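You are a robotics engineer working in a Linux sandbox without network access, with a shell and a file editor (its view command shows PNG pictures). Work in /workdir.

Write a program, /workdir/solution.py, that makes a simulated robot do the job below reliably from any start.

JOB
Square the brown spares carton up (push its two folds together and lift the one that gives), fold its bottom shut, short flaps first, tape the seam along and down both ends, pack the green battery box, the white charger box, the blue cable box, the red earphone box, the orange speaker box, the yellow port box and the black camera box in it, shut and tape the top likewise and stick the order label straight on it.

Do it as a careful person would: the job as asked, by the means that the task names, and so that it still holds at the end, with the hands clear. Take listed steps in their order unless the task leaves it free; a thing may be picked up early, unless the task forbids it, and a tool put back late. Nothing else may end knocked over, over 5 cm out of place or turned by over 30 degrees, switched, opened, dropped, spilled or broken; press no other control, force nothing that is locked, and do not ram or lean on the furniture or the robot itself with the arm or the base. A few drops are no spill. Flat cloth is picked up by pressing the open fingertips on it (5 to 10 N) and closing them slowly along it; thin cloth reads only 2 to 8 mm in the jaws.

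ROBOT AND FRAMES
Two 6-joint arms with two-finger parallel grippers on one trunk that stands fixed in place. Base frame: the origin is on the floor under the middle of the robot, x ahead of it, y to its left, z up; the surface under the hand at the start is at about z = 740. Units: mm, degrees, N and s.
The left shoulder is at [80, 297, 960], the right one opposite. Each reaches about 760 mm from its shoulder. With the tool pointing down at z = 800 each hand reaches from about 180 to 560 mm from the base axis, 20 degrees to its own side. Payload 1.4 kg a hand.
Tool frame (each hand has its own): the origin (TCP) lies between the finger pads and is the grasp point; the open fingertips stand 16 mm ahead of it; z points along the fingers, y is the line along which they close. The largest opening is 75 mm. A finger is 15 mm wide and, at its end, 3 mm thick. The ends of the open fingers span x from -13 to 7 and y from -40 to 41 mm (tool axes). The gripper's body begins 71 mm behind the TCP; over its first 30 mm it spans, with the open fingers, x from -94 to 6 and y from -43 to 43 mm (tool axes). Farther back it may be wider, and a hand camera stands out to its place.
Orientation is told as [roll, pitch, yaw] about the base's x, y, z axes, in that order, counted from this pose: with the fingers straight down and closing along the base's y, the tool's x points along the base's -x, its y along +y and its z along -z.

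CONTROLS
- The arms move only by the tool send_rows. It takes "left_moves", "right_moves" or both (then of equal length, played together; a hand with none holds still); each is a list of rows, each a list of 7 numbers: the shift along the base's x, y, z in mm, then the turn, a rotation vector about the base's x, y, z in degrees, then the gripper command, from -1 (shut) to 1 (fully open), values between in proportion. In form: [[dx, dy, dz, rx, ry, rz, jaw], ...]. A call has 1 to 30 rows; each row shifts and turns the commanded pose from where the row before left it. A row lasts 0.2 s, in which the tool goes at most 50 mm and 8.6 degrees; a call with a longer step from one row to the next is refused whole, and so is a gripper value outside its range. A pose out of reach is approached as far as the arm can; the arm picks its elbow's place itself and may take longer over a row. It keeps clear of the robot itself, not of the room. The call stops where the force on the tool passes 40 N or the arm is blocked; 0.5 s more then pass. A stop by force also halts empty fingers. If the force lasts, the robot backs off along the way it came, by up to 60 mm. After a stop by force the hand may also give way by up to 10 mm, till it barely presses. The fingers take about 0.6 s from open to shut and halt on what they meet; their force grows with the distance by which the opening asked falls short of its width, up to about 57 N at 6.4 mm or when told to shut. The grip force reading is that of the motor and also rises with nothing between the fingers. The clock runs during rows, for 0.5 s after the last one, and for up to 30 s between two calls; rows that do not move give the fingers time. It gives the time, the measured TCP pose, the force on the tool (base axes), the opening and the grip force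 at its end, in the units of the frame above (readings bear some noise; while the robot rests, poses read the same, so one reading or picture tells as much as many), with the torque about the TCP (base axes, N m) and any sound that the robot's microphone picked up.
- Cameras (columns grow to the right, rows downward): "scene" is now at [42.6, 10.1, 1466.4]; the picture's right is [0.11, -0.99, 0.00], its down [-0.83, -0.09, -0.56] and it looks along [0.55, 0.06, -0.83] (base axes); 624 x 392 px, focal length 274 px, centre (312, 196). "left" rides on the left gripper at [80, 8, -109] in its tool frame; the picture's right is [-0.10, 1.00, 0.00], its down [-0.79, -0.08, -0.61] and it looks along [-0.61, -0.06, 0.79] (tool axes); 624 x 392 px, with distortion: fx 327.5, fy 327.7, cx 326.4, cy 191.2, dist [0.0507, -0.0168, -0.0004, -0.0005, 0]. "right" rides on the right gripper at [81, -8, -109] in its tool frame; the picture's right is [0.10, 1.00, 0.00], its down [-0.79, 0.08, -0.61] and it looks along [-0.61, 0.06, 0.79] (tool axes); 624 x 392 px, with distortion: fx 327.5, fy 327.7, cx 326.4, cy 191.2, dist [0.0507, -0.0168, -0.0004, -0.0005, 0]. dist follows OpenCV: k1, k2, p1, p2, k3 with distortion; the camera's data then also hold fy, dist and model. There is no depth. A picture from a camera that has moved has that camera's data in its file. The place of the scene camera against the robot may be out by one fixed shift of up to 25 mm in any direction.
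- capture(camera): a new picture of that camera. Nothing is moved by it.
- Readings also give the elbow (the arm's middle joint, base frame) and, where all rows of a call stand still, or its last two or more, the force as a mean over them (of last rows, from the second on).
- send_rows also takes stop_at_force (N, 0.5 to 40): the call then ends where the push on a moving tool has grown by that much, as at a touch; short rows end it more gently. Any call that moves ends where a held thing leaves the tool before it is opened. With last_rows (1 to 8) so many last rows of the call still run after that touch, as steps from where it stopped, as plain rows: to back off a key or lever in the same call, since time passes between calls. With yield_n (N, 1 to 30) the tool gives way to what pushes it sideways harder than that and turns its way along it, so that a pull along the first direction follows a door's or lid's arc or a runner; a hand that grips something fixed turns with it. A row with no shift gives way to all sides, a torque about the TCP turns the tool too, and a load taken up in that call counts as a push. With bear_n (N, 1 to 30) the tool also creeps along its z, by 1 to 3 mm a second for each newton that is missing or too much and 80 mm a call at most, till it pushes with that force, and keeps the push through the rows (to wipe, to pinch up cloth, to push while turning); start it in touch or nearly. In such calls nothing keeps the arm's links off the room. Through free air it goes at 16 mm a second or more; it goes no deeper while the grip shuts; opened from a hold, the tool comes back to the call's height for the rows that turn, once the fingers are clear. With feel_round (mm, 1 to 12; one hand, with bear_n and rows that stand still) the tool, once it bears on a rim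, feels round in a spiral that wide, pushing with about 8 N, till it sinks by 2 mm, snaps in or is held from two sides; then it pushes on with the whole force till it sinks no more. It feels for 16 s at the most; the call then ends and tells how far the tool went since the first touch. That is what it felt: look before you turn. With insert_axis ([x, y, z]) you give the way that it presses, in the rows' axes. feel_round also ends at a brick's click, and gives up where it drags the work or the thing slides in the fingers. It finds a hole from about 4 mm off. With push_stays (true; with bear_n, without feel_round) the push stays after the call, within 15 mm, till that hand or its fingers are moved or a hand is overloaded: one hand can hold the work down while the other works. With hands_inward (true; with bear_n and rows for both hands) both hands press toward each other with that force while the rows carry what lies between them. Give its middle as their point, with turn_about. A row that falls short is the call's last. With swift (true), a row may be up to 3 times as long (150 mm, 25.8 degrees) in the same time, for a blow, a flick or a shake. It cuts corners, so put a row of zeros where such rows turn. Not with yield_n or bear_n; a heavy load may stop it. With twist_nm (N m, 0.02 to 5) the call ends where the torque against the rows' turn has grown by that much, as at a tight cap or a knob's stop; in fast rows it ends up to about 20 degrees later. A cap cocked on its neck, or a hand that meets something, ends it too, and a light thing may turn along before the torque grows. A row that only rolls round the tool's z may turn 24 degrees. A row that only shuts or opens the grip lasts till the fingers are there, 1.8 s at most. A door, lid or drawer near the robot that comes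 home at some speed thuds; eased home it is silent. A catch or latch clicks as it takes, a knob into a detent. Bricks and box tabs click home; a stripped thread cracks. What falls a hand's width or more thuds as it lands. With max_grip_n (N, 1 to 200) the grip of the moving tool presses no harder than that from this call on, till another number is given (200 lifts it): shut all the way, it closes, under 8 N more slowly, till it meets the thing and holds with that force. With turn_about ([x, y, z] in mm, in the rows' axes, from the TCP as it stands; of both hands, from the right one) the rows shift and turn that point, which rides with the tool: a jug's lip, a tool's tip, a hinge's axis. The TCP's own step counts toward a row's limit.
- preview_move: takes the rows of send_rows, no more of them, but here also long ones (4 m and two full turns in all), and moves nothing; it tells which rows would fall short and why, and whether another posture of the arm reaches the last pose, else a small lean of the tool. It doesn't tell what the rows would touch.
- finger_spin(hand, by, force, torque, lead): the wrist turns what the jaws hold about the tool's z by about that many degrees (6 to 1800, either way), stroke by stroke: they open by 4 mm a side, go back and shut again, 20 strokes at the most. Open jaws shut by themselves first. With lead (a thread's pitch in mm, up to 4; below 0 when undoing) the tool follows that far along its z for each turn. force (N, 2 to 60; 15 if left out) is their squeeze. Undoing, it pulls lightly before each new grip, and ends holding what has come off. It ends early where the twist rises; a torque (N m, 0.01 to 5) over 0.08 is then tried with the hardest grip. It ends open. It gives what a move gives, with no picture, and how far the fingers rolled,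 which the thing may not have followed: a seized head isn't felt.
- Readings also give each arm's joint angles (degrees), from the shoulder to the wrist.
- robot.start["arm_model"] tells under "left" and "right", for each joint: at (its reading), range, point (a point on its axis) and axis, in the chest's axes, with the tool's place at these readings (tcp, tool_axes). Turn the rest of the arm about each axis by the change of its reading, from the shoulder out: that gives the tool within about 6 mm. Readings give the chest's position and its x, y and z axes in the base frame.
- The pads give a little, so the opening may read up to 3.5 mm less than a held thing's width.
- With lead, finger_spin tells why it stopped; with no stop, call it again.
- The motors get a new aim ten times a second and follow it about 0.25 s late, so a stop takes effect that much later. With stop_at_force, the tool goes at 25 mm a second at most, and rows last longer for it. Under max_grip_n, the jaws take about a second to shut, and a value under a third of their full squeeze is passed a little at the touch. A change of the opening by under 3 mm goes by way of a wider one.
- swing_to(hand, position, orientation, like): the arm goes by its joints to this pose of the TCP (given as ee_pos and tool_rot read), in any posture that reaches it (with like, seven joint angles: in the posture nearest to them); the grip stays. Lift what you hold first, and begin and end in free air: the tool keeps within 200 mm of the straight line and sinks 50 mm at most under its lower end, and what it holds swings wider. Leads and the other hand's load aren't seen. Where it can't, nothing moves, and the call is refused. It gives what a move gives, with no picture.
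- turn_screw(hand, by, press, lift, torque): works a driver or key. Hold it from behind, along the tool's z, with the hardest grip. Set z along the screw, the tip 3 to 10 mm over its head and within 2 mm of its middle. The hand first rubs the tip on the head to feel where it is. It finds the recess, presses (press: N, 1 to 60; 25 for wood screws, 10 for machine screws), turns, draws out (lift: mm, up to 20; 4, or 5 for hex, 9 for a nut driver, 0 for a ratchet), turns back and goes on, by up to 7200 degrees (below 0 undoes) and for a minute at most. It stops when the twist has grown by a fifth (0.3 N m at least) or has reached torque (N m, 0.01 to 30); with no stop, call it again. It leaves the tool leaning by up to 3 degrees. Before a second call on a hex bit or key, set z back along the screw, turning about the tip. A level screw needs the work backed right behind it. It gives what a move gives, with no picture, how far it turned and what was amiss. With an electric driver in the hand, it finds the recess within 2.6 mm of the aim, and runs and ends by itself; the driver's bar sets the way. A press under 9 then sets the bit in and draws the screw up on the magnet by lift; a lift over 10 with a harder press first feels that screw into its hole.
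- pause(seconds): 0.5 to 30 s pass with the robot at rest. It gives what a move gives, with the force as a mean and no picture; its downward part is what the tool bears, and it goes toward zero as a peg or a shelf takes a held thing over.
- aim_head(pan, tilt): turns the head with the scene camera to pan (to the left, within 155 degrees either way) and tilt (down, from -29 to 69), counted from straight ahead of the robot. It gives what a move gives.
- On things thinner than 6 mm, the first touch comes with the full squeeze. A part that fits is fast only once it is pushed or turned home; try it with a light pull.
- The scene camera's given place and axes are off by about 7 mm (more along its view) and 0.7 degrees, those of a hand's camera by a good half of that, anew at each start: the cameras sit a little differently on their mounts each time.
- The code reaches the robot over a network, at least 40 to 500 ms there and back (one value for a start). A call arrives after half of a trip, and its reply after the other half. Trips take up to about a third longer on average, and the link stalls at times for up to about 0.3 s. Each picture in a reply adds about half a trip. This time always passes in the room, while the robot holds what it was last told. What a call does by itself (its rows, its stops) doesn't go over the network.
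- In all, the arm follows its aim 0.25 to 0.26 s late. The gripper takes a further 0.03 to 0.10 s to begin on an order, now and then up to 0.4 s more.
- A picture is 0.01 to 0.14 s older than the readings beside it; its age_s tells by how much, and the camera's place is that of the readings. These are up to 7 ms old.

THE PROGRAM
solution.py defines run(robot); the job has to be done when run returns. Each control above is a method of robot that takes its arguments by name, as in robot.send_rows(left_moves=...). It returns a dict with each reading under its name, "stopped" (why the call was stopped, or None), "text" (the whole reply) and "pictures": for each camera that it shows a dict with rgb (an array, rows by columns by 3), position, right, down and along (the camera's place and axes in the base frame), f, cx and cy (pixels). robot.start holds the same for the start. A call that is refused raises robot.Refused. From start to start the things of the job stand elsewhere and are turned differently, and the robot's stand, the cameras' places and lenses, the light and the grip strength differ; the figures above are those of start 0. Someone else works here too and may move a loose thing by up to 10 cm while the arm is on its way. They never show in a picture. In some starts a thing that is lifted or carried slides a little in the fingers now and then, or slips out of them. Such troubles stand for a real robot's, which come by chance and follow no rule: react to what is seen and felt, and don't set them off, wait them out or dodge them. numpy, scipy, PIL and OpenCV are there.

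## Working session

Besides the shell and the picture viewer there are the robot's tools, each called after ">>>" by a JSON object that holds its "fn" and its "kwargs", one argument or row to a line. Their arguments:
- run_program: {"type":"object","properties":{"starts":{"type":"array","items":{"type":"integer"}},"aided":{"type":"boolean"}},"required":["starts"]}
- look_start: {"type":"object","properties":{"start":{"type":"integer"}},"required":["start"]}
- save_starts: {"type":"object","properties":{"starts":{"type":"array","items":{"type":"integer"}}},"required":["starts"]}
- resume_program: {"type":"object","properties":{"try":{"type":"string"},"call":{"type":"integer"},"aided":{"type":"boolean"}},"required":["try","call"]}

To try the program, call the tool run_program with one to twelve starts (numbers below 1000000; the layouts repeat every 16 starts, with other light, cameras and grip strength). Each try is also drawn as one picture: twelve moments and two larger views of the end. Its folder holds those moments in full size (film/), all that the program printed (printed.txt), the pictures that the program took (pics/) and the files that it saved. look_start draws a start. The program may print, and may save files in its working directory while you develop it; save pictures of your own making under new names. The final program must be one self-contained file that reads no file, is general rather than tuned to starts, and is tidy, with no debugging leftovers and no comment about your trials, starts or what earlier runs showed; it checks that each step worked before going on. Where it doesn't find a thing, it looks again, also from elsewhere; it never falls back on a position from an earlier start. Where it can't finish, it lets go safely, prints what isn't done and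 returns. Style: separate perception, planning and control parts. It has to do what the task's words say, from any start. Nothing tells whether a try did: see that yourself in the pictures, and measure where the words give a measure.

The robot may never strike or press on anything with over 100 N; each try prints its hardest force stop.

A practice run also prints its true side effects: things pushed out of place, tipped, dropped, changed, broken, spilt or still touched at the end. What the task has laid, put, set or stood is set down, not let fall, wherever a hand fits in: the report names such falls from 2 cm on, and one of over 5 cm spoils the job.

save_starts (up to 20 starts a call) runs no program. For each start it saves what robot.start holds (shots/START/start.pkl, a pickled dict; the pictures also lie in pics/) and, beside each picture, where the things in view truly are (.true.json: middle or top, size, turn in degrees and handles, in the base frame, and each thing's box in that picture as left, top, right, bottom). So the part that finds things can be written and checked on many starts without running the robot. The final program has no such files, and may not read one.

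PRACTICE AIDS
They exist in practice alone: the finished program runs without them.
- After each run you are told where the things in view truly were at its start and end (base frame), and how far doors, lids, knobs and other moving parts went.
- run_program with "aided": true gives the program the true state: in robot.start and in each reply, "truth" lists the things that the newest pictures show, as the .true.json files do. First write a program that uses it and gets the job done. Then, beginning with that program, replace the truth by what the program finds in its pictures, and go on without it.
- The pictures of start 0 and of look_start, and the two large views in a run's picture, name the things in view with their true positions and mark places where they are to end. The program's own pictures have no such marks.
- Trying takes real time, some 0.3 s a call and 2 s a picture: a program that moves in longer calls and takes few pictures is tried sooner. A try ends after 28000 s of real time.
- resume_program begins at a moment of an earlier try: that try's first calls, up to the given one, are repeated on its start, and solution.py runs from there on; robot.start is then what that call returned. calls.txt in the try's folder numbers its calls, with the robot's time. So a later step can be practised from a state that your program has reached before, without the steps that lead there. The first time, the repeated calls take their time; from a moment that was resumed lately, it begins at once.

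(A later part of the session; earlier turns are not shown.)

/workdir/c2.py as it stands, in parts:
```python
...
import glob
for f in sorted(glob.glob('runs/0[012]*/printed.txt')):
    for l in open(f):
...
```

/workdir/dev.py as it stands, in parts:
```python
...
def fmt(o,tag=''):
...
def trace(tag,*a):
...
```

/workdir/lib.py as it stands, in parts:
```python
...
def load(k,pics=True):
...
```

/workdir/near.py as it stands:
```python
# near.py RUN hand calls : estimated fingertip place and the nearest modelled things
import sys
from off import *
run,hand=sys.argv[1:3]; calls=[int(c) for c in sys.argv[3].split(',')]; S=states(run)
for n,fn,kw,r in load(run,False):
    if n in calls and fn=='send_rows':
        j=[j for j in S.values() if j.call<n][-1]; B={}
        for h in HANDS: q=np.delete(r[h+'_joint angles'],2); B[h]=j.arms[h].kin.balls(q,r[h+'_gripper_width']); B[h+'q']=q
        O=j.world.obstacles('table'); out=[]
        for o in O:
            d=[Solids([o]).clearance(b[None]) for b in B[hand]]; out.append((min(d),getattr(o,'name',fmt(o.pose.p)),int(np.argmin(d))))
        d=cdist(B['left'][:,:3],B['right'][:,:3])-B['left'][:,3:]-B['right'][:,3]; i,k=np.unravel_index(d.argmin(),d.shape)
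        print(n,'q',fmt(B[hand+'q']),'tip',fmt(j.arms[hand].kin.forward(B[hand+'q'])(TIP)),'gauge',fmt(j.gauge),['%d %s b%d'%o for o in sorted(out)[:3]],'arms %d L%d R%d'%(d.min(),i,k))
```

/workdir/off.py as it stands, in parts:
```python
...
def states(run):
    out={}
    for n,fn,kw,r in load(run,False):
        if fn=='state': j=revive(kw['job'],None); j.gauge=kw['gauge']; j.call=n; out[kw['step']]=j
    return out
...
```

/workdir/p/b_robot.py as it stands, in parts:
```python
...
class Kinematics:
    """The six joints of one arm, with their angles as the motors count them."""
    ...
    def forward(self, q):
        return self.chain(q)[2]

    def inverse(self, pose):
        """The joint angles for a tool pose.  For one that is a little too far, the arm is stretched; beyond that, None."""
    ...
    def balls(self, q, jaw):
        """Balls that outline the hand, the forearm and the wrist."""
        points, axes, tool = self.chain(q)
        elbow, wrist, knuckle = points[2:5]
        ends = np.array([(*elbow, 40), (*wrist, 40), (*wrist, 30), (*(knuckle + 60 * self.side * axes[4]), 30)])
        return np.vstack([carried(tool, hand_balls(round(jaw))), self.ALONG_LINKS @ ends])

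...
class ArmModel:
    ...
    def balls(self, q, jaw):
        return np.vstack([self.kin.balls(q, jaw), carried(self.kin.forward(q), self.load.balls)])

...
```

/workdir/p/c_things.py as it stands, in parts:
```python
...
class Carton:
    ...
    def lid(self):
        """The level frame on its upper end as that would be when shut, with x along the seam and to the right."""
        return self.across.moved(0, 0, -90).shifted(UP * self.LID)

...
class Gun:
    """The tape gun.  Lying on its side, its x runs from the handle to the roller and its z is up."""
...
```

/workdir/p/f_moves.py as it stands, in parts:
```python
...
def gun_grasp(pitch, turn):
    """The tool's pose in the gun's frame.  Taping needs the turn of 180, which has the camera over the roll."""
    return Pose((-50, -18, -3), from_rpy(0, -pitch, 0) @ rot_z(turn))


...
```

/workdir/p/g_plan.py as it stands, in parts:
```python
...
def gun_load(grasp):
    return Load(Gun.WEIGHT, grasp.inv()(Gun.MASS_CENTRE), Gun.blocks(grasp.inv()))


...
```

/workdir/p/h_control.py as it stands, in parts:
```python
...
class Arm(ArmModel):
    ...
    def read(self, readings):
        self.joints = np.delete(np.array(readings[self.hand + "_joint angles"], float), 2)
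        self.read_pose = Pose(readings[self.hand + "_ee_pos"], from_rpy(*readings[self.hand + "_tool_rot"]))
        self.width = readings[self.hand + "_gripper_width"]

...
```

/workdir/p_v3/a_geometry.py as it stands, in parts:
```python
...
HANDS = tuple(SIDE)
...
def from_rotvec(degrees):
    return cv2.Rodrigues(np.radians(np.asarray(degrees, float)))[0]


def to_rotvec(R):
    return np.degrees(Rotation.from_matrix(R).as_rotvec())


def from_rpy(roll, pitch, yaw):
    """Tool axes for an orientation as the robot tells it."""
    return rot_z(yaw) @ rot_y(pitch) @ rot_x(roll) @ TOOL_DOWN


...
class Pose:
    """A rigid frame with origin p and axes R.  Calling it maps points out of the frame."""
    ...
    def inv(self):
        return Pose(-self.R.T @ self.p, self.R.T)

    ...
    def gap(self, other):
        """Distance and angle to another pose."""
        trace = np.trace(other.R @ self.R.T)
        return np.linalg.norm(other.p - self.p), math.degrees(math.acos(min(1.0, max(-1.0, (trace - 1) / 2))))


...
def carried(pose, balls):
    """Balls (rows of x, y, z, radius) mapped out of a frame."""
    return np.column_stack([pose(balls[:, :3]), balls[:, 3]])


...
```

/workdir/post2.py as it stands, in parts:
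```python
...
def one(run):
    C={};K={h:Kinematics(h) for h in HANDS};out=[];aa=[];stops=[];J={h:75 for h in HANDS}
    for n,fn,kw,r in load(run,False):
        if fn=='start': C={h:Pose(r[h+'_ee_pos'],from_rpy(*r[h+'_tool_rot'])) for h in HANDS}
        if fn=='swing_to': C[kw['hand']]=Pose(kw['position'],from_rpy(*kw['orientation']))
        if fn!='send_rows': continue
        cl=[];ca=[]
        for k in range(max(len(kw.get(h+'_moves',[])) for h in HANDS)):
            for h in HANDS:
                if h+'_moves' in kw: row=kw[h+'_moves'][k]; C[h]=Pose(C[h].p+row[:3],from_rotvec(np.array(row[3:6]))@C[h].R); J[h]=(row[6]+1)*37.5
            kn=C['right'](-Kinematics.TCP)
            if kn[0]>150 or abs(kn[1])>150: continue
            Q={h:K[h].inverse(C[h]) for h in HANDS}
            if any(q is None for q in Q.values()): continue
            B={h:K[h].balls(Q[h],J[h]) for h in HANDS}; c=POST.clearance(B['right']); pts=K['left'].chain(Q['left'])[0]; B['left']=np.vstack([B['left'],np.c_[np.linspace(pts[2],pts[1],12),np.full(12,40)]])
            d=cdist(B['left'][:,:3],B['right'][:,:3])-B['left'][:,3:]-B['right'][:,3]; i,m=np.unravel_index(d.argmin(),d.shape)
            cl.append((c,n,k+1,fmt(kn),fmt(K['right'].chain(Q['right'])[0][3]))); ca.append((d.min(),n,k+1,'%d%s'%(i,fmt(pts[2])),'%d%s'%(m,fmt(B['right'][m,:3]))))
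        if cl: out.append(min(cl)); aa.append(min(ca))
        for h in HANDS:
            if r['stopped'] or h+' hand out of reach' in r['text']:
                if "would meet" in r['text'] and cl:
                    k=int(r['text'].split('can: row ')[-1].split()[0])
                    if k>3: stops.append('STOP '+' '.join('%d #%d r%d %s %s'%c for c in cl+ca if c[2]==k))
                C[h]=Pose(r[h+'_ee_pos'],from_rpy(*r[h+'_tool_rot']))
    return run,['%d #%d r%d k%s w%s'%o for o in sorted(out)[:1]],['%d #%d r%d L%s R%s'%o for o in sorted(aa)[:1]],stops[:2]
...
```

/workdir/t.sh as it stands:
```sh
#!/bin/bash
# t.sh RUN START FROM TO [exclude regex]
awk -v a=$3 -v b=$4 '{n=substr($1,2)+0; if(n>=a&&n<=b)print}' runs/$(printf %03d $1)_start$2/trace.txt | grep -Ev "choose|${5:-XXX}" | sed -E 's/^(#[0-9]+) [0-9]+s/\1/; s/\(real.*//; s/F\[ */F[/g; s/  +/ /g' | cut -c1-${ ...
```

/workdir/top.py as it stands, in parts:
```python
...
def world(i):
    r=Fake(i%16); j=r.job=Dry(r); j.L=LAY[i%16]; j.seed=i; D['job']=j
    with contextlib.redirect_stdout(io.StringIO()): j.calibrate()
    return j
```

```bash
cd /workdir && ./t.sh 74 100 326 338 | cut -c1-160; OMP_NUM_THREADS=1 python3 near.py 074_100 left 333,334,335; ./t.sh 74 104 342 352 | cut -c1-160; OMP_NUM_THREADS=1 python3 near.py 074_104 left 348,349;  ./t.sh 74 99 276 285 | cut -c1-160; OMP_NUM_THREADS=1 python3 near.py 074_99 left 283,284
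```

```text
#327 took L(miss[1,-5,0] F[-0.3 1. 0.4] w45.4) (46 62 46 34)
#329 check 0.63 0.63 [360,-19,792] h-89 Z[0,0,1] a87 f[2,0,4,1] TRUE e[-6,1,0] r[0,0,1] a88 fb90 lb90
#333 !! the left forearm leant on something, up to 4 N
#333 lowered L(miss[0,-13,5] F[0.7 1.8 -2.4] w45.4)
#334 !! the left forearm leant on something, up to 7 N
#334 put (0 0 0) L(miss[3,-15,11] F[0.8 1.9 -3.9] w45.4)
#335 !! the left forearm leant on something, up to 8 N
#336 !! the left forearm leant on something, up to 7 N
#337 stowed [-12,-28,-84] whi344,-7(?)
#337 == 15 pack the black box 
333 q [57,48,81,48,99,-33] tip [342,-19,776] gauge [1,0,0] ['-1 [288,-23,885] b72', '0 [285,-23,792] b7', '6 [372,-141,882] b99'] arms 175 L96 R16
334 q [57,48,81,47,99,-33] tip [345,-21,773] gauge [1,0,0] ['0 [288,-23,885] b73', '2 [285,-23,792] b7', '4 [372,-141,882] b99'] arms 176 L96 R16
335 q [57,48,81,46,99,-33] tip [347,-24,772] gauge [1,0,0] ['0 [285,-23,792] b7', '0 [288,-23,885] b77', '3 [372,-141,882] b99'] arms 175 L96 R16
#343 check 0.63 0.63 [368,-18,792] h-90 Z[0,0,1] a88 f[1,0,4,1] TRUE e[0,2,0] r[0,0,0] a88 bb90 fb90 lb90
#347 lowered L(miss[2,-6,6] F[0.1 0.9 -1.5] w45.6)
#348 !! the left forearm leant on something, up to 6 N
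#348 put (0 0 0) L(miss[6,-13,10] F[0. 1.5 -2.7] w45.6)
#349 !! the left forearm leant on something, up to 7 N
#350 !! the left forearm leant on something, up to 6 N
#351 stowed [-12,-28,-84] whi340,-5(?)
#351 == 15 pack the black box 
348 q [55,49,80,48,97,-35] tip [344,-18,772] gauge [-1,0,0] ['1 [284,-20,885] b73', '4 [367,-140,882] b99', '4 [281,-20,792] b7'] arms 181 L96 R16
349 q [55,49,80,47,97,-35] tip [345,-20,772] gauge [-1,0,0] ['-1 [284,-20,885] b73', '1 [281,-20,792] b7', '3 [367,-140,882] b99'] arms 181 L96 R16
#277 boxes (0.31 gre607,113(e-2,-4,0/-1))
#279 boxes (0.64 gre596,122(e-13,5,0/0))
#279 shifting gre596,122(e-13,5,0/0)
#279 slide (left gre533,90(e-76,-27,0/0))
#281 box (0.92 gre610,119(e1,2,0/-1))
#283 pressed L(miss[-2,-1,-3] F[0.5 -0.3 -6.1] w6.0)
#284 !! stopped in row 12 (left hand): the force on the tool passed its limit at 40 N (the readings are from after the stop); the commanded pose is now the meas
#284 failed stopped in row 12 (left hand): the force on the tool passed its limit at 40 N (the readings are from after the stop); the commanded pose is now the 
283 q [5,83,29,46,51,34] tip [619,122,759] gauge [-2,-1,0] ['12 green b8', '24 white b82', '50 red b84'] arms 509 L90 R66
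284 q [8,61,76,20,56,37] tip [547,107,742] gauge [-2,-1,0] ['9 white b78', '15 red b82', '30 [383,100,882] b62'] arms 464 L90 R66
```

```bash
cd /workdir && grep -n -E "failed|stroke|taping|taped" runs/074_start91/trace.txt | cut -c1-150 | head -16; echo; grep -E "failed|stroke|taping|taped|!!.*(snap|stopped)" runs/074_start107/trace.txt | cut -c1-150 | head -28; echo; grep -B8 -A2 "does not stay square" runs/074_start102/trace.txt | cut -c1-170;  grep -B4 -A1 "slipped off" runs/074_start91/trace.txt | cut -c1-170
```

```text
40:#82 179s failed the fingers have slipped off the carton's folds
89:#182 421s taping 16 0.34 12 (50 -32)
104:#203 468s stroke near r[145,-3,-60] F[ 0.  -0.6  1.5] l[-45,19,6] F[  0.5   0.3 -13.1]
105:#204 470s stroke stuck r[138,3,-53] F[-5.3 -1.   1.3] l[-46,20,6] F[  3.7   0.2 -13.2]
108:#206 475s failed stopped in row 9 (right hand): the arm was blocked; the commanded pose is now the measured one
115:#228 515s taping 13 0.34 10 (38 -44)
127:#246 561s stroke near r[143,-4,-59] F[ 0.1 -0.4  1.3] l[-44,16,6] F[  0.9   0.8 -13.5]
129:#247 563s stroke stuck r[138,1,-53] F[-5.4 -0.9  1.3] l[-45,17,6] F[  3.9   0.6 -13.4]
132:#249 567s stroke up r[129,-3,5] F[-0.4 -1.2  1.8] l[-44,16,6] F[  0.9   0.8 -13.5]
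140:#255 574s stroke over r[110,1,11] F[-0.2 -0.4 -5.7] l[-44,16,6] F[  0.9   0.8 -13.5]
142:#256 576s stroke on r[79,-2,11] F[-0.7 -0.5 -5.2] l[-44,16,6] F[  0.9   0.8 -13.5]
144:#259 586s stroke along r[-112,8,12] F[-0.3 -0.2 -6.3] l[14,59,7] F[-0.8  0.8 -9.6]
146:#260 590s failed the right hand fell short of its way
169:#270 608s failed a move of the right hand leads out of its reach
196:#319 714s failed the gun has moved
215:#346 768s failed the tape gun is not to be seen

#140 344s taping 13 0.34 12 (50 -32)
#162 394s stroke near r[143,-3,-57] F[ 0.2 -0.2  1.2] l[-45,20,7] F[  0.4   0.2 -13.1]
#163 396s stroke stuck r[141,-1,-53] F[-5.5 -0.5  0.8] l[-45,20,7] F[  3.8   0.2 -13.4]
#165 401s !! heard: rip | stopped in row 9 (right hand): the arm was blocked; the commanded pose is now the measured one
#165 401s failed stopped in row 9 (right hand): the arm was blocked; the commanded pose is now the measured one
#173 422s !! heard: snap
#187 442s taping 13 0.34 15 (50 -32)
#204 489s stroke near r[144,-4,-58] F[0.2 0.1 0.8] l[-43,16,7] F[  0.5   0.9 -13.5]
#205 491s stroke stuck r[141,0,-54] F[-5.5 -0.6  0.9] l[-44,17,6] F[  3.6   0.7 -13.5]
#207 496s !! heard: rip | stopped in row 9 (right hand): the arm was blocked; the commanded pose is now the measured one
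#207 496s failed stopped in row 9 (right hand): the arm was blocked; the commanded pose is now the measured one
#215 516s !! heard: snap
#229 537s taping 14 0.34 15 (50 -32)
#246 584s stroke near r[145,-3,-57] F[0.1 0.  0.8] l[-45,16,6] F[  0.8   0.8 -13.6]
#247 586s stroke stuck r[141,-1,-54] F[-5.5 -0.6  0.8] l[-46,17,6] F[  3.9   0.6 -13.7]
#249 591s !! heard: rip | stopped in row 9 (right hand): the arm was blocked; the commanded pose is now the measured one
#249 591s failed stopped in row 9 (right hand): the arm was blocked; the commanded pose is now the measured one
#257 611s !! heard: snap
#271 631s taping 16 0.34 16 (50 -32)
#288 679s stroke near r[142,-2,-59] F[ 0.  -1.2  2. ] l[-46,18,6] F[  1.3   0.6 -13.8]
#289 681s stroke stuck r[142,5,-49] F[-5.5 -0.9  0.7] l[-46,18,6] F[  4.4   0.5 -13.9]
#291 685s stroke up r[128,-3,9] F[ 0.  -0.3  0.8] l[-45,17,6] F[  1.2   0.6 -13.7]
#297 693s stroke over r[115,0,11] F[-0.6 -0.6 -5.5] l[-46,18,6] F[  1.3   0.5 -13.8]
#298 695s stroke on r[80,-1,11] F[-0.8 -0.6 -5.3] l[-46,18,6] F[  1.3   0.5 -13.8]
#301 706s stroke along r[-111,6,13] F[ 0.2  0.7 -7.4] l[9,53,7] F[ -0.5   1.2 -10.4]
#302 710s failed the right hand fell short of its way
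#311 724s !! right hand out of reach, approached as far as the arm can: row 1 (row 1: the arm would meet the robot's body; short by 30.0 mm and 3.0 de
#311 724s failed the right hand fell short of its way

#63 121s squeezed 4 L(miss[-3,7,0] F[ 0.4 -8.  -3.7] w0.0) R(miss[1,9,3] F[-3.5  1.8  7.1] w48.0)
#66 125s squeezed 1.89 L(miss[-3,7,0] F[ 0.3 -8.  -3.6] w0.0) R(miss[1,10,4] F[-2.2  2.4  5. ] w48.1)
#67 130s squeezed 1.89 L(miss[-4,-22,6] F[-0.5  0.2  0.6] w0.0) R(miss[-3,27,8] F[-0.1  0.1 -0.4] w47.9)
#68 131s squeezed 1.89 L(miss[-7,-15,4] F[-0.  -0.4 -0.1] w0.0) R(miss[-3,23,9] F[ 0.3  0.2 -1. ] w47.9)
#69 132s squeezed 1.89 L(miss[-5,-18,6] F[-0.   0.2  1. ] w0.0) R(miss[-4,21,7] F[ 0.7  0.9 -1.3] w47.9)
#70 136s squeezed 1.89 L(miss[-3,-10,4] F[-0.6  0.8  1.1] w0.0) R(miss[-7,11,-3] F[-0.4 -0.3  0.8] w47.9)
#72 142s overbent R(miss[-22,-21,-22] F[ 1.1  0.9 -0.9] w47.9)
#78 171s carton 3 0.88 0.76 [391,-21,747] h-89 Z[1,0,0] a2 f[0,0,0,0] TRUE e[-3,0,0] r[0,0,0] a2 
#78 171s failed the carton does not stay square
#88 182s carton 3 0.90 0.71 [391,-20,747] h-89 Z[1,0,0] a2 f[0,0,0,0] TRUE e[-3,1,0] r[0,0,0] a2 
#89 182s gun 1 0.80 0.96 0.91 [402,-301,769]/6(e2,7,0/1)
#75 163s check 0.81 0.81 [444,18,747] h-89 Z[1,0,0] a2 f[0,0,0,0] TRUE e[-2,-8,0] r[0,0,1] a2 
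#78 169s squeezed 4 L(miss[-2,7,0] F[ 0.4 -7.4 -2.4] w0.0) R(miss[3,8,3] F[-1.2  4.3  1.9] w48.3)
#81 173s squeezed 1.59 L(miss[-3,6,0] F[ 0.4 -7.4 -2.3] w0.0) R(miss[3,8,4] F[-0.6  4.5  1.2] w48.5)
#82 179s squeezed 1.59 L(miss[-3,-26,7] F[-0.7  0.3  0.8] w0.0) R(miss[-10,31,4] F[-0.7 -1.1  1.5] w47.8)
#82 179s failed the fingers have slipped off the carton's folds
#92 196s carton 3 0.90 0.67 [441,-15,747] h-87 Z[1,0,0] a2 f[0,0,0,0] TRUE e[-2,0,0] r[0,0,1] a2 
```

```bash
cd /workdir && cat > w38.py <<'EOF'
import glob,re
for f in sorted(glob.glob('runs/07[0234]_*/trace.txt')):
    out=[];cur=[]
    for l in open(f):
        if ' squeezed ' in l:
            m=[list(map(int,x)) for x in re.findall(r'miss\[(-?\d+),(-?\d+),(-?\d+)\]',l)]
            out.append('%s:L%d,%d R%d,%d'%(l.split()[3][:3],m[0][1],m[0][2],m[1][1],m[1][2]))
        if ' failed ' in l and ('slipped' in l or 'square' in l or 'give' in l): out.append('FAIL')
        if '== 4 ' in l: break
    print(f[5:-10].replace('start',''),' | '.join(out[:-3]))
EOF
python3 w38.py | cut -c1-210; sed -n '/^def bracing/,/^def sliding/p' p/f_moves.py | head -50
```

```text
070_60 4:L6,0 R8,-1 | 5:L6,0 R8,-3 | 7:L6,0 R8,-2 | 7:L5,-1 R-10,5
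070_61 4:L2,1 R3,0 | 4:L3,1 R-14,4
070_62 4:L9,1 R11,1 | 4:L-23,7 R27,3 | FAIL | 4:L9,1 R10,0 | 4:L8,0 R-9,2
070_63 4:L7,-1 R8,-3 | 7:L7,-1 R8,-4 | 8:L7,0 R8,-4 | 8:L-22,11 R29,-5 | FAIL | 4:L8,-1 R8,-1 | 4:L7,-1 R-9,2
070_64 4:L3,0 R3,-1 | 5:L2,0 R3,-3 | 7:L3,1 R3,-5 | 8:L3,1 R3,-5 | 8:L9,0 R-44,-13 | 8:L4,0 R11,9
070_65 4:L4,1 R3,-1 | 5:L4,0 R3,-3 | 7:L4,1 R3,-2 | 7:L3,0 R-18,1
070_66 4:L9,1 R9,1 | 4:L8,0 R-10,5
070_67 
070_68 4:L4,3 R5,1 | 4:L5,2 R-16,1
070_69 4:L9,0 R11,0 | 4:L8,0 R-10,4
070_70 4:L8,0 R11,5 | -0.:L8,0 R11,4 | -0.:L8,-1 R-7,7
070_71 4:L5,3 R7,0 | 4:L2,3 R7,5
072_72 4:L7,1 R8,3 | 1.9:L7,1 R8,1 | 1.9:L7,0 R-16,-2
072_73 4:L7,2 R6,1 | 4:L5,2 R-11,5
072_74 4:L7,1 R9,3 | 1.3:L7,1 R9,4 | 1.3:L7,1 R-11,4
072_75 4:L7,1 R8,5 | 0.0:L7,1 R8,3 | 0.0:L7,0 R-12,4
072_76 4:L5,0 R5,-2 | 5:L5,1 R6,-1 | 5:L4,0 R-10,9
072_77 4:L2,0 R4,1 | 4:L1,0 R-12,8
072_78 4:L9,0 R10,1 | 4:L9,0 R-11,1
072_79 4:L9,-1 R9,1 | 4:L9,-1 R-10,3
072_80 4:L3,1 R3,1 | 4:L2,1 R-14,6
072_81 4:L4,1 R4,-2 | 6:L4,1 R4,-2 | 6:L3,0 R-3,0
072_82 4:L9,1 R8,5 | -0.:L8,1 R8,6 | -1.:L8,1 R8,5 | -1.:L8,0 R-12,3
072_83 4:L0,0 R-3,-4 | 7:L1,0 R-2,-7 | 10:L0,0 R-2,-5 | 10:L0,0 R-22,3
073_75 4:L8,1 R9,5 | -0.:L8,1 R10,5 | -0.:L8,0 R-11,3
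073_84 4:L4,0 R2,1 | 4:L5,0 R-16,6
073_85 4:L7,0 R8,1 | 4:L6,0 R-11,7
073_86 4:L7,0 R11,4 | 0.5:L8,0 R11,5 | 0.5:L8,0 R-9,5
073_87 4:L9,0 R10,-2 | 6:L9,0 R11,-4 | 7:L9,1 R10,-4 | 7:L6,0 R10,5
073_88 4:L6,0 R9,3 | 1.3:L6,0 R8,5 | -0.:L6,0 R8,2 | 1.3:L5,0 R7,2 | 1.3:L5,0 R-15,0
073_89 4:L3,0 R4,-1 | 5:L3,0 R4,-2 | 6:L2,1 R4,-3 | 6:L0,0 R-5,-1
073_90 4:L7,1 R10,3 | 1.9:L7,1 R10,1 | 1.9:L7,1 R-13,1
073_91 4:L6,0 R8,5 | 0.3:L6,0 R9,2 | 1.6:L6,-1 R8,2 | 1.6:L6,0 R-13,1
073_92 4:L3,0 R6,-1 | 5:L3,0 R6,-1 | 5:L3,-1 R-11,7
073_94 4:L8,1 R8,0 | 4:L7,0 R-9,7
073_95 4:L9,0 R10,0 | 4:L9,-1 R-9,1
074_100 4:L4,1 R2,2 | 4:L15,-1 R-33,-14 | 4:L7,-1 R-15,3
074_101 4:L8,0 R10,1 | 4:L7,-1 R-9,6
074_102 4:L7,0 R9,3 | 1.8:L7,0 R10,4 | 1.8:L-22,6 R27,8 | 1.8:L-15,4 R23,9 | 1.8:L-18,6 R21,7 | 1.8:L-10,4 R11,-3 | FAIL | 4:L8,0 R11,3 | 1.5:L8,0 R10,3 | 1.5:L7,0 R-11,3
074_104 4:L4,1 R5,0 | 4:L4,0 R-19,0
074_107 4:L8,1 R9,5 | 0.0:L7,1 R9,3 | 0.0:L8,0 R-11,3
074_84 4:L4,1 R1,2 | 4:L5,0 R-15,6
074_85 4:L7,0 R8,0 | 4:L4,1 R14,14
074_91 4:L7,0 R8,3 | 1.5:L6,0 R8,4 | 1.5:L-26,7 R31,4 | FAIL | 4:L7,0 R9,3 | 1.5:L7,0 R8,1 | 3:L7,0 R9,0 | 3:L6,-1 R-12,1
074_96 4:L3,0 R5,2 | 4:L3,1 R-14,3
074_97 4:L5,0 R6,-3 | 7:L5,1 R5,-5 | 9:L6,1 R5,-6 | 9:L4,0 R-11,3
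074_98 4:L8,1 R7,5 | 0.0:L8,1 R7,5 | 0.0:L8,0 R-14,2
074_99 4:L2,-1 R-1,-4 | 7:L2,-1 R-1,-7 | 10:L1,-1 R0,-7 | 10:L1,-1 R-1,-6 | 10:L0,-1 R-20,2
def bracing(pitch, ground, corner, force=0.0, gap=0.0, high=0.0):
    """The left fingertips against the fold that stays down: on the table, or so high on the wall above it."""
    R = ground.R @ from_rpy(-np.interp(corner, (40, 60, 95), (20, 30, 38)), pitch, 0)
    inset = high * cos(corner) / sin(corner) if corner > 45 else 0.0
    push = -force * rising_fold(corner)[1] * (1, 1, 0) - UP * (0.0 if high else 1.5)
    return touch(ground((0, Carton.LONG / 2 + 5 + gap - inset, high + 8 * sin(abs(pitch)) - 1.4)), R, ground.R @ push)


def caging(pitch, lean, ground, corner, force=0.0, down=0.0, gap=0.0, high=0.0):
    """The open right hand over the fold that gives, with its outer finger behind that fold."""
    fold, inward = rising_fold(corner)
    lean = np.interp(corner, (12, 30, 90, 140), (lean, 24, 24, 14))
    depth = np.interp(corner, (0, 30), (6.5 - 8 * sin(abs(pitch)), CAGE * sin(lean) - 4))
    out = max((Carton.CARD - depth * cos(corner)) / sin(corner), -0.4 * depth) if corner > 30 else -2.0
    return touch(ground(fold + (0, -out - gap, high - depth)), ground.R @ from_rpy(lean, pitch, 0),
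                 ground.R @ inward * force - UP * down, CAGE, -1)


# Ways to pinch the carton: the middle between the hands, and the length and the slope of the line between them.
# Held behind its middle, the carton goes over by its own weight.
TO_RAISE, TO_TIP = ((-28, 0, 0), Carton.LONG, -0.04), ((-40, 0, -8), Carton.LONG, 0)
TO_SWIVEL, BY_LONG_WALLS = ((0, 0, 22), Carton.LONG, 0), ((0, 0, 22), Carton.WIDE, 0)


def pinching(hand, hold, lean, first, last, frame, turned=0.0, force=0.0, gap=0.0):
    """Fingertips on a wall.  They turn with the carton from their first pitch on, but not beyond the last."""
    side, (middle, length, slope) = SIDE[hand], hold
    outward = side * vec(0, 1, slope)
    point = frame(middle + outward * (length / 2 + 6 + gap)) + UP * 0.6 * max(gap - 8, 0)
    return touch(point, frame.R @ from_rpy(-side * lean, min(first, last - turned), 0), force * (0.06 * UP - frame.R @ outward))


def tumbling(carton, goal):
    """The carton's frames, each with its turn, as it goes over forward, just clear of the table, and on to a place."""
    start = carton.across
    corners = start.inv()(np.vstack(carton.parts()))
    frames = []
    for turned in range(0, 91, 10):
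        frame = start.toward(level(*goal), min(turned / 80, 1)) @ Pose(R=rot_y(turned))
        lift = np.interp(turned, (0, 10, 60, 80, 90), (0, 7, 12, 7, -1))
        frames.append((frame.shifted(UP * (TABLE + lift - frame(corners)[:, 2].min())), turned))
    return frames


def swivelling(start, goal, yaw=0.0):
    """A level frame of the carton as that is lifted and turned about the vertical, on its way to a place."""
    end = level(*goal[:2], start.p[2], yaw)
    return [(start.toward(end, share).shifted(UP * lift), 0)
            for share, lift in ((0, 0), (0, 6), (0.2, 6), (0.4, 6), (0.6, 6), (0.8, 6), (1, 6), (1, -1))]
```

```bash
cd /workdir && cat > w39.py <<'EOF'
import sys
from off import *
g=gun_grasp(20,180); ld=gun_load(g)
for a in sys.argv[1:]:
    run,cs=a.split(':'); cs=list(map(int,cs.split(','))); S=states(run); j=S[7]; lid=j.world.carton.lid
    for n,fn,kw,r in load(run,False):
        if n in cs and fn=='send_rows':
            Q={h:np.delete(r[h+'_joint angles'],2) for h in HANDS}; B={h:j.arms[h].kin.balls(Q[h],r[h+'_gripper_width']) for h in HANDS}
            P=j.arms['right'].kin.forward(Q['right']); B['right']=np.vstack([B['right'],carried(P,ld.balls)])
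            d=cdist(B['left'][:,:3],B['right'][:,:3])-B['left'][:,3:]-B['right'][:,3]; i,k=np.unravel_index(d.argmin(),d.shape)
            print(run,n,len(kw['right_moves']),'roller',fmt((lid.inv()@P@g.inv())(Gun.ROLLER)),'qR',fmt(Q['right']),'qL',fmt(Q['left']),'arms %d L%d R%d'%(d.min(),i,k),'F',np.array(r['right_wrist_force']))
EOF
OMP_NUM_THREADS=1 python3 w39.py 074_107:163,164,165,207,249,291 074_91:204,205,206,249 074_96:154,155,156,157; grep -E "stroke (up|stuck)" runs/074_start96/trace.txt | head -2; grep -h "stroke up" runs/07[234]*/trace.txt | sed 's/.*up r//;s/ F.*//' | tr '\n' ' '
```

```text
074_107 163 7 roller [132,4,-51] qR [24,7,103,-4,66,-20] qL [40,0,120,17,92,3] arms 112 L66 R83 F [ 9.9 -1.2 -3.5]
074_107 164 4 roller [132,-2,-35] qR [24,6,99,2,66,-21] qL [40,0,120,17,92,3] arms 116 L66 R84 F [ 5.1 -4.5 -8.3]
074_107 165 9 roller [127,-2,10] qR [30,3,95,9,74,-26] qL [40,-1,120,17,92,3] arms 100 L99 R79 F [ 0.3 -1.6 -1.4]
074_107 207 9 roller [131,-7,4] qR [29,2,97,8,73,-26] qL [41,-2,121,17,93,5] arms 102 L99 R79 F [ 0.2 -0.7 -2.6]
074_107 249 9 roller [127,-9,4] qR [30,2,97,8,73,-26] qL [41,-2,121,17,93,5] arms 102 L99 R79 F [ 0.2 -0.9 -0.5]
074_107 291 9 roller [123,-1,15] qR [30,1,97,7,72,-26] qL [42,-2,121,18,93,5] arms 104 L99 R80 F [ 1.9  0.5 -5.6]
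074_91 204 7 roller [130,8,-51] qR [25,5,105,-4,66,-20] qL [41,-3,123,17,92,4] arms 112 L66 R83 F [ 9.6  0.1 -2.6]
074_91 205 4 roller [129,1,-38] qR [25,4,102,1,66,-21] qL [41,-3,123,17,92,4] arms 116 L66 R84 F [ 5.6 -3.4 -8.4]
074_91 206 9 roller [131,-6,2] qR [30,1,98,8,74,-26] qL [41,-4,122,17,93,4] arms 103 L99 R79 F [ 0.3 -1.5 -1.5]
074_91 249 9 roller [130,2,11] qR [30,0,98,6,73,-26] qL [42,-3,123,18,93,6] arms 103 L99 R80 F [ 1.1 -0.6 -7.8]
074_96 154 2 roller [127,4,15] qR [21,9,88,14,59,-37] qL [43,10,109,20,96,15] arms 95 L99 R80 F [7.9 2.4 0.2]
074_96 155 1 roller [123,7,19] qR [22,9,88,14,60,-36] qL [43,10,109,20,96,15] arms 92 L99 R80 F [7.3 2.1 0.5]
074_96 156 1 roller [118,8,21] qR [22,8,88,14,60,-36] qL [43,10,109,20,96,15] arms 89 L99 R81 F [7.4 1.8 0.6]
074_96 157 1 roller [113,4,13] qR [22,7,90,13,61,-36] qL [43,10,109,20,96,15] arms 85 L99 R80 F [6.9 0.3 2.1]
#151 327s stroke stuck r[141,1,-53] F[-5.5 -0.6  1.2] l[-41,20,6] F[  3.1  -0.1 -12.5]
#153 331s stroke up r[131,-2,11] F[0.1 0.3 0.3] l[-41,19,7] F[  0.2   0.1 -12.7]
[129,0,9] [130,0,8] [131,1,8] [126,-11,12] [125,-9,14] [129,-1,10] [131,-5,11] [130,-7,7] [128,-3,7] [129,-3,9] [126,-5,8] [125,-11,6] [125,-2,9] [123,-8,7] [125,-1,8] [122,-5,6] [129,1,11] [131,0,11] [128,-4,8] [129,-5,9] [127,-2,6] [127,-2,8] [127,-5,9] [128,-6,9] [132,-2,9] [131,-2,9] [129,-4,11] [131,-2,15] [126,-5,10] [126,-2,8] [128,-2,10] [129,-2,11] [130,-3,6] [130,-4,7] [126,-4,2] [127,-3,4] [126,-5,6] [129,-5,7] [130,-2,8] [132,-4,9] [128,-5,5] [130,-4,6] [129,0,9] [129,0,8] [128,-1,7] [128,-2,6] [126,-3,8] [126,-3,8] [124,-4,8] [130,-2,9] [126,-3,9] [127,-2,9] [128,-2,10] [128,0,12] [130,-4,11] [125,-6,11] [129,-3,6] [129,-5,4] [129,-4,9] [130,-1,8] [128,-3,9] [128,-3,7] [128,-3,9] [132,-2,12] [129,-3,8] [129,-3,5] [131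,-2,11] [125,-4,8] [127,-4,5] [127,-5,5] [127,-4,11] [128,-6,7] 
```

```bash
cd /workdir && cat > blk.py <<'EOF'
import sys,glob
from off import *
def one(run):
    C={};out=[];M={}
    for n,fn,kw,r in load(run,False):
        if fn=='start': C={h:Pose(r[h+'_ee_pos'],from_rpy(*r[h+'_tool_rot'])) for h in HANDS}; M=dict(C)
        if fn=='swing_to': C[kw['hand']]=Pose(kw['position'],from_rpy(*kw['orientation']))
        if fn!='send_rows': continue
        for h in HANDS:
            P=Pose(r[h+'_ee_pos'],from_rpy(*r[h+'_tool_rot'])); rows=np.array(kw.get(h+'_moves',np.zeros((0,7))))
            for row in rows: C[h]=Pose(C[h].p+row[:3],from_rotvec(row[3:6])@C[h].R)
            mv=[k for k,row in enumerate(rows) if np.abs(row[:6]).max()>1e-6]
            b=bool(r['stopped'] and 'blocked' in r['stopped'] and h in r['stopped'])
            if mv: out.append((b,run,n,h[0],*C[h].gap(P),mv[-1]+1,len(rows),fmt(C[h].p-P.p),fmt(rows[mv[-1],:3]),fmt(P.p-M[h].p),r['stopped'][11:17] if b else ''))
            M[h]=P
            if r['stopped'] or h+' hand out of reach' in r['text']: C[h]=P
    return out
from multiprocessing import Pool
R=[p.split('/')[1].replace('start','') for p in sorted(glob.glob('runs/'+sys.argv[1]))]
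A=sum(Pool(2).map(one,R),[]); pickle.dump(A,open('blk.pkl','wb'))
f=lambda a:'%s %s #%d %s %.1f %.1f row %d/%d strain%s last%s moved%s %s'%a
print(*[f(a) for a in A if a[0]],sep='\n'); N=[a for a in A if not a[0]]
print('by shift',*[f(a) for a in sorted(N,key=lambda a:-a[4])[:6]],sep='\n')
print('9 rows',*[f(a) for a in sorted([a for a in N if a[7]==9 and a[3]=='r'],key=lambda a:-a[4])[:12]],sep='\n')
EOF
OMP_NUM_THREADS=1 timeout 500 python3 blk.py '07[0234]_*'
```

```text
True 070_64 #196 l 62.9 13.6 row 6/6 strain[28,-25,51] last[4,6,2] moved[17,28,8] row 6 
True 074_107 #165 r 69.2 12.4 row 9/9 strain[2,-4,69] last[0,-1,3] moved[-24,18,42] row 9 
True 074_107 #207 r 75.3 12.5 row 9/9 strain[-3,0,75] last[0,-1,4] moved[-20,13,41] row 9 
True 074_107 #249 r 74.8 12.7 row 9/9 strain[-2,1,75] last[0,-1,4] moved[-21,12,39] row 9 
True 074_91 #206 r 78.9 13.5 row 9/9 strain[-2,1,79] last[0,-1,5] moved[-21,11,37] row 9 
by shift
False 074_107 #311 r 488.7 41.6 row 26/29 strain[124,-472,31] last[1,0,-9] moved[3,-2,8] 
False 070_64 #423 r 438.6 166.6 row 29/29 strain[144,327,254] last[-1,6,-5] moved[4,1,4] 
False 074_98 #233 l 349.4 17.4 row 16/16 strain[-200,-229,171] last[-1,1,-8] moved[0,-1,2] 
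False 074_107 #311 l 285.1 70.1 row 26/29 strain[-210,150,122] last[-3,1,-1] moved[-3,1,6] 
False 073_87 #183 l 115.5 22.5 row 5/10 strain[-51,36,-97] last[-3,1,0] moved[-1,0,0] 
False 073_87 #182 l 106.7 18.9 row 6/19 strain[-35,33,-95] last[-2,2,-4] moved[0,0,-2] 
9 rows
False 074_91 #249 r 69.2 11.5 row 9/9 strain[-3,-2,69] last[0,-1,4] moved[-18,14,44] 
False 074_107 #291 r 64.3 11.1 row 9/9 strain[-1,-2,64] last[0,-1,4] moved[-22,15,47] 
False 074_84 #164 r 63.9 11.2 row 9/9 strain[1,-1,64] last[0,-1,4] moved[-17,16,44] 
False 070_71 #162 r 63.3 12.5 row 9/9 strain[1,1,63] last[1,-1,7] moved[-18,13,47] 
False 074_100 #166 r 62.2 10.9 row 9/9 strain[2,-1,62] last[0,-1,4] moved[-15,15,47] 
False 073_87 #169 r 61.8 12.2 row 9/9 strain[-2,0,62] last[1,-1,7] moved[-16,13,46] 
False 073_87 #458 r 61.0 11.8 row 9/9 strain[4,3,61] last[1,-1,7] moved[-15,11,44] 
False 074_98 #141 r 56.2 10.5 row 9/9 strain[-1,-1,56] last[0,-1,5] moved[-19,12,45] 
False 074_98 #432 r 55.4 10.3 row 9/9 strain[4,1,55] last[0,-1,6] moved[-18,12,43] 
False 070_66 #449 r 55.4 10.2 row 9/9 strain[3,1,55] last[0,-1,6] moved[-17,13,44] 
False 074_102 #410 r 55.2 10.4 row 9/9 strain[2,3,55] last[0,-1,6] moved[-19,13,42] 
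False 074_100 #410 r 55.1 9.9 row 9/9 strain[8,0,55] last[-1,-1,1] moved[-16,14,44] 
```

```bash
cd /workdir && grep -l "was blocked" runs/0[3-6]*/printed.txt runs/071*/printed.txt | sed 's/runs\///;s/\/printed.txt//' | tr '\n' ' ' > bl.txt; cat bl.txt; echo; python3 - <<'EOF'
s=open('blk.py').read()
s=s.replace("R=[p.split('/')[1].replace('start','') for p in sorted(glob.glob('runs/'+sys.argv[1]))]","R=[p.replace('start','') for p in open('bl.txt').read().split()]").replace("'blk.pkl'","'blk2.pkl'").split("print('by shift'")[0]
open('blk2.py','w').write(s)
EOF
OMP_NUM_THREADS=1 timeout 500 python3 blk2.py 2>&1 | tail -30; python3 - <<'EOF'
import pickle
A=pickle.load(open('/workdir/blk.pkl','rb'))
f=lambda a:'%s %s #%d %s %.1f %.1f row %d/%d strain%s last%s moved%s %s'%a
N=[a for a in A if not a[0] and a[5]>12.3 and a[4]<200]
print(len(N),len([a for a in N if a[6]==a[7]]))
print(*[f(a) for a in N if a[1]=='074_96'],sep='\n')
EOF
```

```text
037_start10 047_start29 047_start33 051_start34 051_start36 051_start42 052_start34 055_start37 055_start39 055_start43 055_start45 056_start39 057_start39 059_start39 063_start39 064_start59 
True 037_10 #120 r 98.4 4.9 row 8/9 strain[-18,-23,-94] last[0,0,-13] moved[0,0,-18] row 5 
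True 047_29 #106 l 174.0 36.7 row 7/11 strain[26,-131,112] last[-1,-18,24] moved[0,0,0] row 11
True 047_29 #130 l 158.8 34.3 row 7/11 strain[22,-124,97] last[-1,-18,21] moved[0,0,0] row 11
True 047_33 #81 r 148.9 31.5 row 7/11 strain[-69,123,48] last[-14,17,8] moved[-8,-2,19] row 11
True 047_33 #168 r 81.9 17.1 row 30/30 strain[-19,2,80] last[-9,8,20] moved[30,266,450] row 30
True 051_34 #59 l 113.4 24.0 row 28/30 strain[-55,-95,27] last[6,8,-5] moved[0,-2,0] row 22
True 051_36 #67 l 122.0 24.0 row 28/30 strain[-76,-93,24] last[8,8,-4] moved[-2,-8,2] row 22
True 051_42 #423 r 67.0 6.3 row 5/5 strain[-8,6,-66] last[0,0,-16] moved[-2,2,-17] row 3 
True 051_42 #471 r 63.2 6.1 row 5/5 strain[-6,5,-63] last[0,0,-16] moved[-2,2,-18] row 3 
True 052_34 #44 l 107.5 15.4 row 9/10 strain[-54,24,-90] last[-26,9,-33] moved[-2,0,-35] row 10
True 055_37 #77 r 120.0 32.4 row 28/30 strain[-39,97,58] last[12,-11,-7] moved[-9,-36,-83] row 23
True 055_37 #174 r 80.6 18.5 row 28/30 strain[-45,-14,66] last[-31,1,22] moved[-1,292,646] row 30
True 055_37 #175 r 61.3 13.0 row 2/2 strain[-34,-13,50] last[-13,-5,20] moved[8,3,-10] row 2 
True 055_37 #177 r 57.5 12.6 row 6/6 strain[-42,-3,39] last[-9,-7,0] moved[-40,-49,30] row 6 
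True 055_39 #61 l 185.6 32.9 row 28/30 strain[-78,-153,70] last[19,19,-14] moved[-2,-8,1] row 22
True 055_43 #147 r 73.8 14.9 row 28/30 strain[-19,-6,71] last[-10,9,21] moved[155,222,536] row 30
True 055_45 #135 r 83.7 18.3 row 28/30 strain[-27,-4,79] last[-20,9,21] moved[-4,323,528] row 30
True 056_39 #70 l 164.6 30.2 row 1/3 strain[-64,-146,43] last[-11,-16,9] moved[2,7,-1] row 3 
True 057_39 #78 l 159.5 29.0 row 1/3 strain[-82,-129,46] last[-8,-8,6] moved[3,7,-2] row 3 
True 059_39 #120 l 166.7 31.8 row 1/3 strain[-89,-131,52] last[-7,-7,6] moved[3,8,-2] row 3 
True 059_39 #150 l 168.9 33.8 row 1/3 strain[-86,-137,50] last[-8,-8,6] moved[3,7,-2] row 3 
True 063_39 #106 l 163.7 30.8 row 1/3 strain[-73,-142,37] last[-7,-10,6] moved[3,7,-2] row 3 
True 064_59 #258 l 61.8 13.8 row 5/5 strain[26,-26,50] last[5,8,2] moved[15,26,9] row 5 
565 206
False 074_96 #74 r 65.5 12.8 row 1/10 strain[-33,-19,-53] last[-22,-17,-32] moved[0,0,-2] 
False 074_96 #139 l 88.2 17.8 row 10/12 strain[-49,39,-62] last[-13,10,-13] moved[-17,-30,-4] 
False 074_96 #151 l 68.7 12.9 row 5/7 strain[-35,24,-54] last[6,-4,3] moved[2,0,1] 
False 074_96 #153 l 88.1 17.5 row 9/9 strain[-50,37,-62] last[-3,2,-1] moved[-2,1,-1] 
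False 074_96 #165 l 71.4 14.3 row 5/10 strain[-18,32,-61] last[-3,1,0] moved[-2,0,0] 
False 074_96 #188 l 62.7 12.6 row 9/10 strain[34,-29,44] last[13,-9,19] moved[34,-18,-13] 
False 074_96 #189 l 58.5 12.9 row 6/8 strain[26,-22,48] last[3,6,1] moved[16,24,12] 
False 074_96 #417 r 74.6 13.8 row 2/2 strain[-37,-37,-53] last[-6,-6,-9] moved[-3,-5,-16] 
False 074_96 #418 l 90.7 17.4 row 10/12 strain[-53,46,-58] last[-14,11,-12] moved[-21,-38,-4] 
False 074_96 #428 r 62.1 12.8 row 30/30 strain[2,2,62] last[-1,0,-7] moved[33,350,103] 
False 074_96 #432 l 90.7 17.2 row 9/9 strain[-53,45,-58] last[-3,3,-2] moved[-2,0,-2] 
False 074_96 #443 l 89.3 15.3 row 5/7 strain[-34,38,-73] last[-3,1,0] moved[-1,0,0] 
```

```bash
cd /workdir && cat > blk.py <<'EOF'
import sys,glob
from off import *
def one(run):
    C={};out=[];M={};K={h:Kinematics(h) for h in HANDS}
    for n,fn,kw,r in load(run,False):
        if fn=='start': C={h:Pose(r[h+'_ee_pos'],from_rpy(*r[h+'_tool_rot'])) for h in HANDS}; M=dict(C)
        if fn=='swing_to': C[kw['hand']]=Pose(kw['position'],from_rpy(*kw['orientation']))
        if fn!='send_rows': continue
        for h in HANDS:
            P=Pose(r[h+'_ee_pos'],from_rpy(*r[h+'_tool_rot'])); rows=np.array(kw.get(h+'_moves',np.zeros((0,7)))); C0=C[h]
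            for row in rows: C[h]=Pose(C[h].p+row[:3],from_rotvec(row[3:6])@C[h].R)
            mv=[k for k,row in enumerate(rows) if np.abs(row[:6]).max()>1e-6]
            b=bool(r['stopped'] and 'blocked' in r['stopped'] and h in r['stopped'])
            q=K[h].inverse(C[h]); qm=np.delete(r[h+'_joint angles'],2)
            if len(rows) and (b or not r['stopped']) and C[h].gap(P)[1]>10.5 and q is not None: out.append(dict(b=b,id='%s#%d%s'%(run,n,h[0]),d=C[h].gap(P)[0],a=C[h].gap(P)[1],rows='%d/%d'%(mv[-1]+1 if mv else 0,len(rows)),s=C[h].p-P.p,cmd=C[h].p-C0.p,ca=C[h].gap(C0)[1],moved=P.p-M[h].p,dq=q-qm,F=np.array(r[h+'_wrist_force']),rot=to_rotvec(C[h].R@P.R.T),crot=to_rotvec(C[h].R@C0.R.T),mrot=to_rotvec(P.R@M[h].R.T),a0=C0.gap(M[h])))
            M[h]=P
            if r['stopped'] or h+' hand out of reach' in r['text']: C[h]=P
    return out
from multiprocessing import Pool
R=[p.split('/')[1].replace('start','') for p in sorted(glob.glob('runs/'+sys.argv[1]))]+['055_37','055_43','055_45','064_59','047_33']
A=sum(Pool(2).map(one,R),[]); pickle.dump(A,open('blk.pkl','wb'))
EOF
OMP_NUM_THREADS=1 timeout 500 python3 blk.py '07[0234]_*'; cat > w40.py <<'EOF'
from off import *
A=pickle.load(open('/workdir/blk.pkl','rb'))
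f=lambda a:'%d %-13s d%3d a%.1f (was %d %.0f) %5s s%s cmd%s/%d mv%s dq%s F%.0f'%(a['b'],a['id'],a['d'],a['a'],*a['a0'],a['rows'],fmt(a['s']),fmt(a['cmd']),a['ca'],fmt(a['moved']),fmt(a['dq']),np.linalg.norm(a['F']))
print(*[f(a) for a in A if a['b'] and a['d']<100],sep='\n')
N=[a for a in A if not a['b'] and a['a']>12.4]
print(len(N),*[f(a) for a in sorted(N,key=lambda a:np.linalg.norm(a['F']))[:14]],sep='\n')
print(*[f(a) for a in sorted(N,key=lambda a:-a['s'][2])[:12]],sep='\n')
EOF
python3 w40.py
```

```text
1 070_64#196l   d 62 a13.6 (was 61 12)   6/6 s[28,-25,51] cmd[10,30,16]/15 mv[17,28,8] dq[-1,-2,-1,-11,-1,1] F1
1 074_107#165r  d 69 a12.4 (was 63 10)   9/9 s[2,-4,69] cmd[14,-18,68]/20 mv[-24,18,42] dq[0,-3,-2,-6,0,-3] F2
1 074_107#207r  d 75 a12.5 (was 67 10)   9/9 s[-3,0,75] cmd[14,-18,69]/21 mv[-20,13,41] dq[1,-3,-3,-5,0,-2] F3
1 074_107#249r  d 74 a12.7 (was 65 10)   9/9 s[-2,1,75] cmd[14,-18,69]/21 mv[-21,12,39] dq[1,-3,-3,-6,1,-2] F1
1 074_91#206r   d 78 a13.5 (was 65 10)   9/9 s[-2,1,79] cmd[14,-18,70]/20 mv[-21,11,37] dq[1,-3,-3,-6,1,-3] F2
1 055_37#174r   d 80 a18.5 (was 21 3) 28/30 s[-45,-14,66] cmd[-48,272,692]/152 mv[-1,292,646] dq[0,-2,-2,-12,0,-4] F4
1 055_37#175r   d 61 a13.0 (was 0 0)   2/2 s[-34,-13,50] cmd[-25,-9,40]/10 mv[8,3,-10] dq[0,-2,-2,-8,0,-3] F6
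1 055_37#177r   d 57 a12.6 (was 16 4)   6/6 s[-42,-3,39] cmd[-74,-49,54]/11 mv[-40,-49,30] dq[0,-3,-1,-6,0,-3] F7
1 055_43#147r   d 73 a14.9 (was 29 4) 28/30 s[-19,-6,71] cmd[131,210,579]/173 mv[155,222,536] dq[0,1,-4,-11,1,-3] F2
1 055_45#135r   d 83 a18.3 (was 37 3) 28/30 s[-27,-4,79] cmd[-31,310,571]/166 mv[-4,323,528] dq[1,-2,-2,-11,0,-4] F3
1 064_59#258l   d 61 a13.8 (was 62 13)   5/5 s[26,-26,50] cmd[11,31,14]/14 mv[15,26,9] dq[-1,-2,-1,-11,-1,0] F0
1 047_33#168r   d 81 a17.1 (was 36 5) 30/30 s[-19,2,80] cmd[-1,266,496]/172 mv[30,266,450] dq[1,-3,-3,-10,-1,-2] F6
588
0 074_107#311r  d488 a41.6 (was 0 0) 26/29 s[124,-472,31] cmd[127,-474,39]/40 mv[3,-2,8] dq[-105,-52,7,83,-85,-68] F1
0 074_85#214l   d 58 a12.6 (was 64 13)   5/7 s[27,-22,47] cmd[10,28,12]/14 mv[18,20,11] dq[-1,-2,-1,-10,-1,1] F2
0 070_66#187l   d 56 a13.4 (was 64 13)   5/5 s[26,-22,45] cmd[8,29,10]/14 mv[19,25,11] dq[-1,-2,0,-12,-3,-1] F2
0 072_75#185l   d 57 a12.6 (was 62 13)   5/7 s[23,-25,47] cmd[9,31,13]/14 mv[18,25,11] dq[0,-2,-1,-10,-1,1] F2
0 074_96#189l   d 58 a12.9 (was 62 13)   6/8 s[26,-22,48] cmd[8,30,15]/15 mv[16,24,12] dq[0,-2,-1,-10,-1,1] F3
0 072_81#187l   d 56 a12.5 (was 62 13)   6/8 s[29,-24,42] cmd[7,26,12]/14 mv[17,20,10] dq[0,-1,-1,-10,-1,1] F3
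0 072_74#210l   d 54 a12.5 (was 62 13)   6/8 s[27,-22,41] cmd[9,31,12]/15 mv[18,25,14] dq[0,-1,0,-11,-1,1] F3
0 073_75#211l   d 56 a12.6 (was 63 13)   5/7 s[24,-25,45] cmd[10,29,13]/14 mv[18,22,12] dq[0,-1,-1,-11,-1,1] F3
0 072_73#424l   d 63 a13.6 (was 65 13)   6/8 s[27,-26,51] cmd[10,29,15]/14 mv[17,23,10] dq[0,-2,-1,-11,0,1] F3
0 074_101#214l  d 56 a12.6 (was 64 13)   5/7 s[26,-24,44] cmd[10,28,12]/14 mv[20,22,12] dq[-1,-1,-1,-11,-1,1] F3
0 072_82#179l   d 56 a12.7 (was 66 13)   6/8 s[26,-20,45] cmd[5,29,11]/15 mv[17,23,13] dq[0,-2,0,-10,-2,1] F3
0 073_89#220l   d 59 a13.1 (was 63 13)   6/8 s[26,-23,48] cmd[9,28,13]/14 mv[16,23,10] dq[0,-2,-1,-10,0,1] F3
0 073_87#207l   d 59 a12.7 (was 66 13)   5/7 s[29,-23,46] cmd[6,28,11]/14 mv[17,24,10] dq[0,-1,-1,-10,-1,1] F3
0 072_80#207l   d 57 a12.6 (was 61 12)   6/8 s[26,-23,46] cmd[9,29,15]/15 mv[18,24,11] dq[0,-1,-1,-10,0,1] F3
0 074_107#311l  d285 a70.1 (was 26 4) 26/29 s[-210,150,122] cmd[-215,150,102]/68 mv[-3,1,6] dq[-16,-78,54,-1,19,-57] F10
0 073_90#419r   d 69 a13.3 (was 21 5) 28/28 s[-1,4,69] cmd[90,304,241]/163 mv[101,310,188] dq[0,-4,0,-7,-1,-2] F10
0 073_86#377r   d 68 a13.0 (was 21 5) 28/28 s[1,3,69] cmd[90,304,236]/164 mv[100,312,182] dq[0,-4,-1,-7,-1,-2] F9
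0 074_98#428r   d 68 a13.3 (was 39 7) 30/30 s[2,4,68] cmd[-6,322,96]/166 mv[-6,325,66] dq[0,-4,0,-8,-1,-2] F9
0 070_66#445r   d 68 a13.1 (was 34 7) 30/30 s[1,3,68] cmd[87,277,123]/171 mv[91,288,86] dq[0,-4,0,-8,-1,-2] F9
0 072_72#411r   d 67 a13.1 (was 19 5) 30/30 s[2,-1,68] cmd[145,303,250]/179 mv[155,310,196] dq[0,-4,0,-7,-2,-2] F10
0 074_102#406r  d 67 a12.9 (was 20 5) 30/30 s[1,5,68] cmd[126,318,256]/179 mv[134,326,202] dq[0,-4,-1,-7,-1,-2] F9
0 072_72#463r   d 66 a13.2 (was 19 5) 30/30 s[1,2,67] cmd[144,291,249]/179 mv[154,296,197] dq[0,-4,0,-7,-1,-2] F9
0 073_88#437r   d 66 a13.4 (was 21 4) 22/22 s[3,5,66] cmd[52,214,132]/115 mv[58,219,83] dq[0,-4,0,-8,-1,-2] F10
0 074_104#462r  d 66 a13.3 (was 21 5) 30/30 s[1,5,66] cmd[135,308,250]/179 mv[146,312,200] dq[0,-4,0,-8,-1,-2] F9
0 073_89#415r   d 65 a12.8 (was 38 6) 30/30 s[2,2,66] cmd[13,348,112]/165 mv[19,352,84] dq[0,-3,-1,-7,-2,-2] F9
0 072_74#461r   d 65 a13.2 (was 18 5) 30/30 s[0,4,65] cmd[154,320,263]/178 mv[163,330,207] dq[0,-4,0,-8,-1,-2] F9
```

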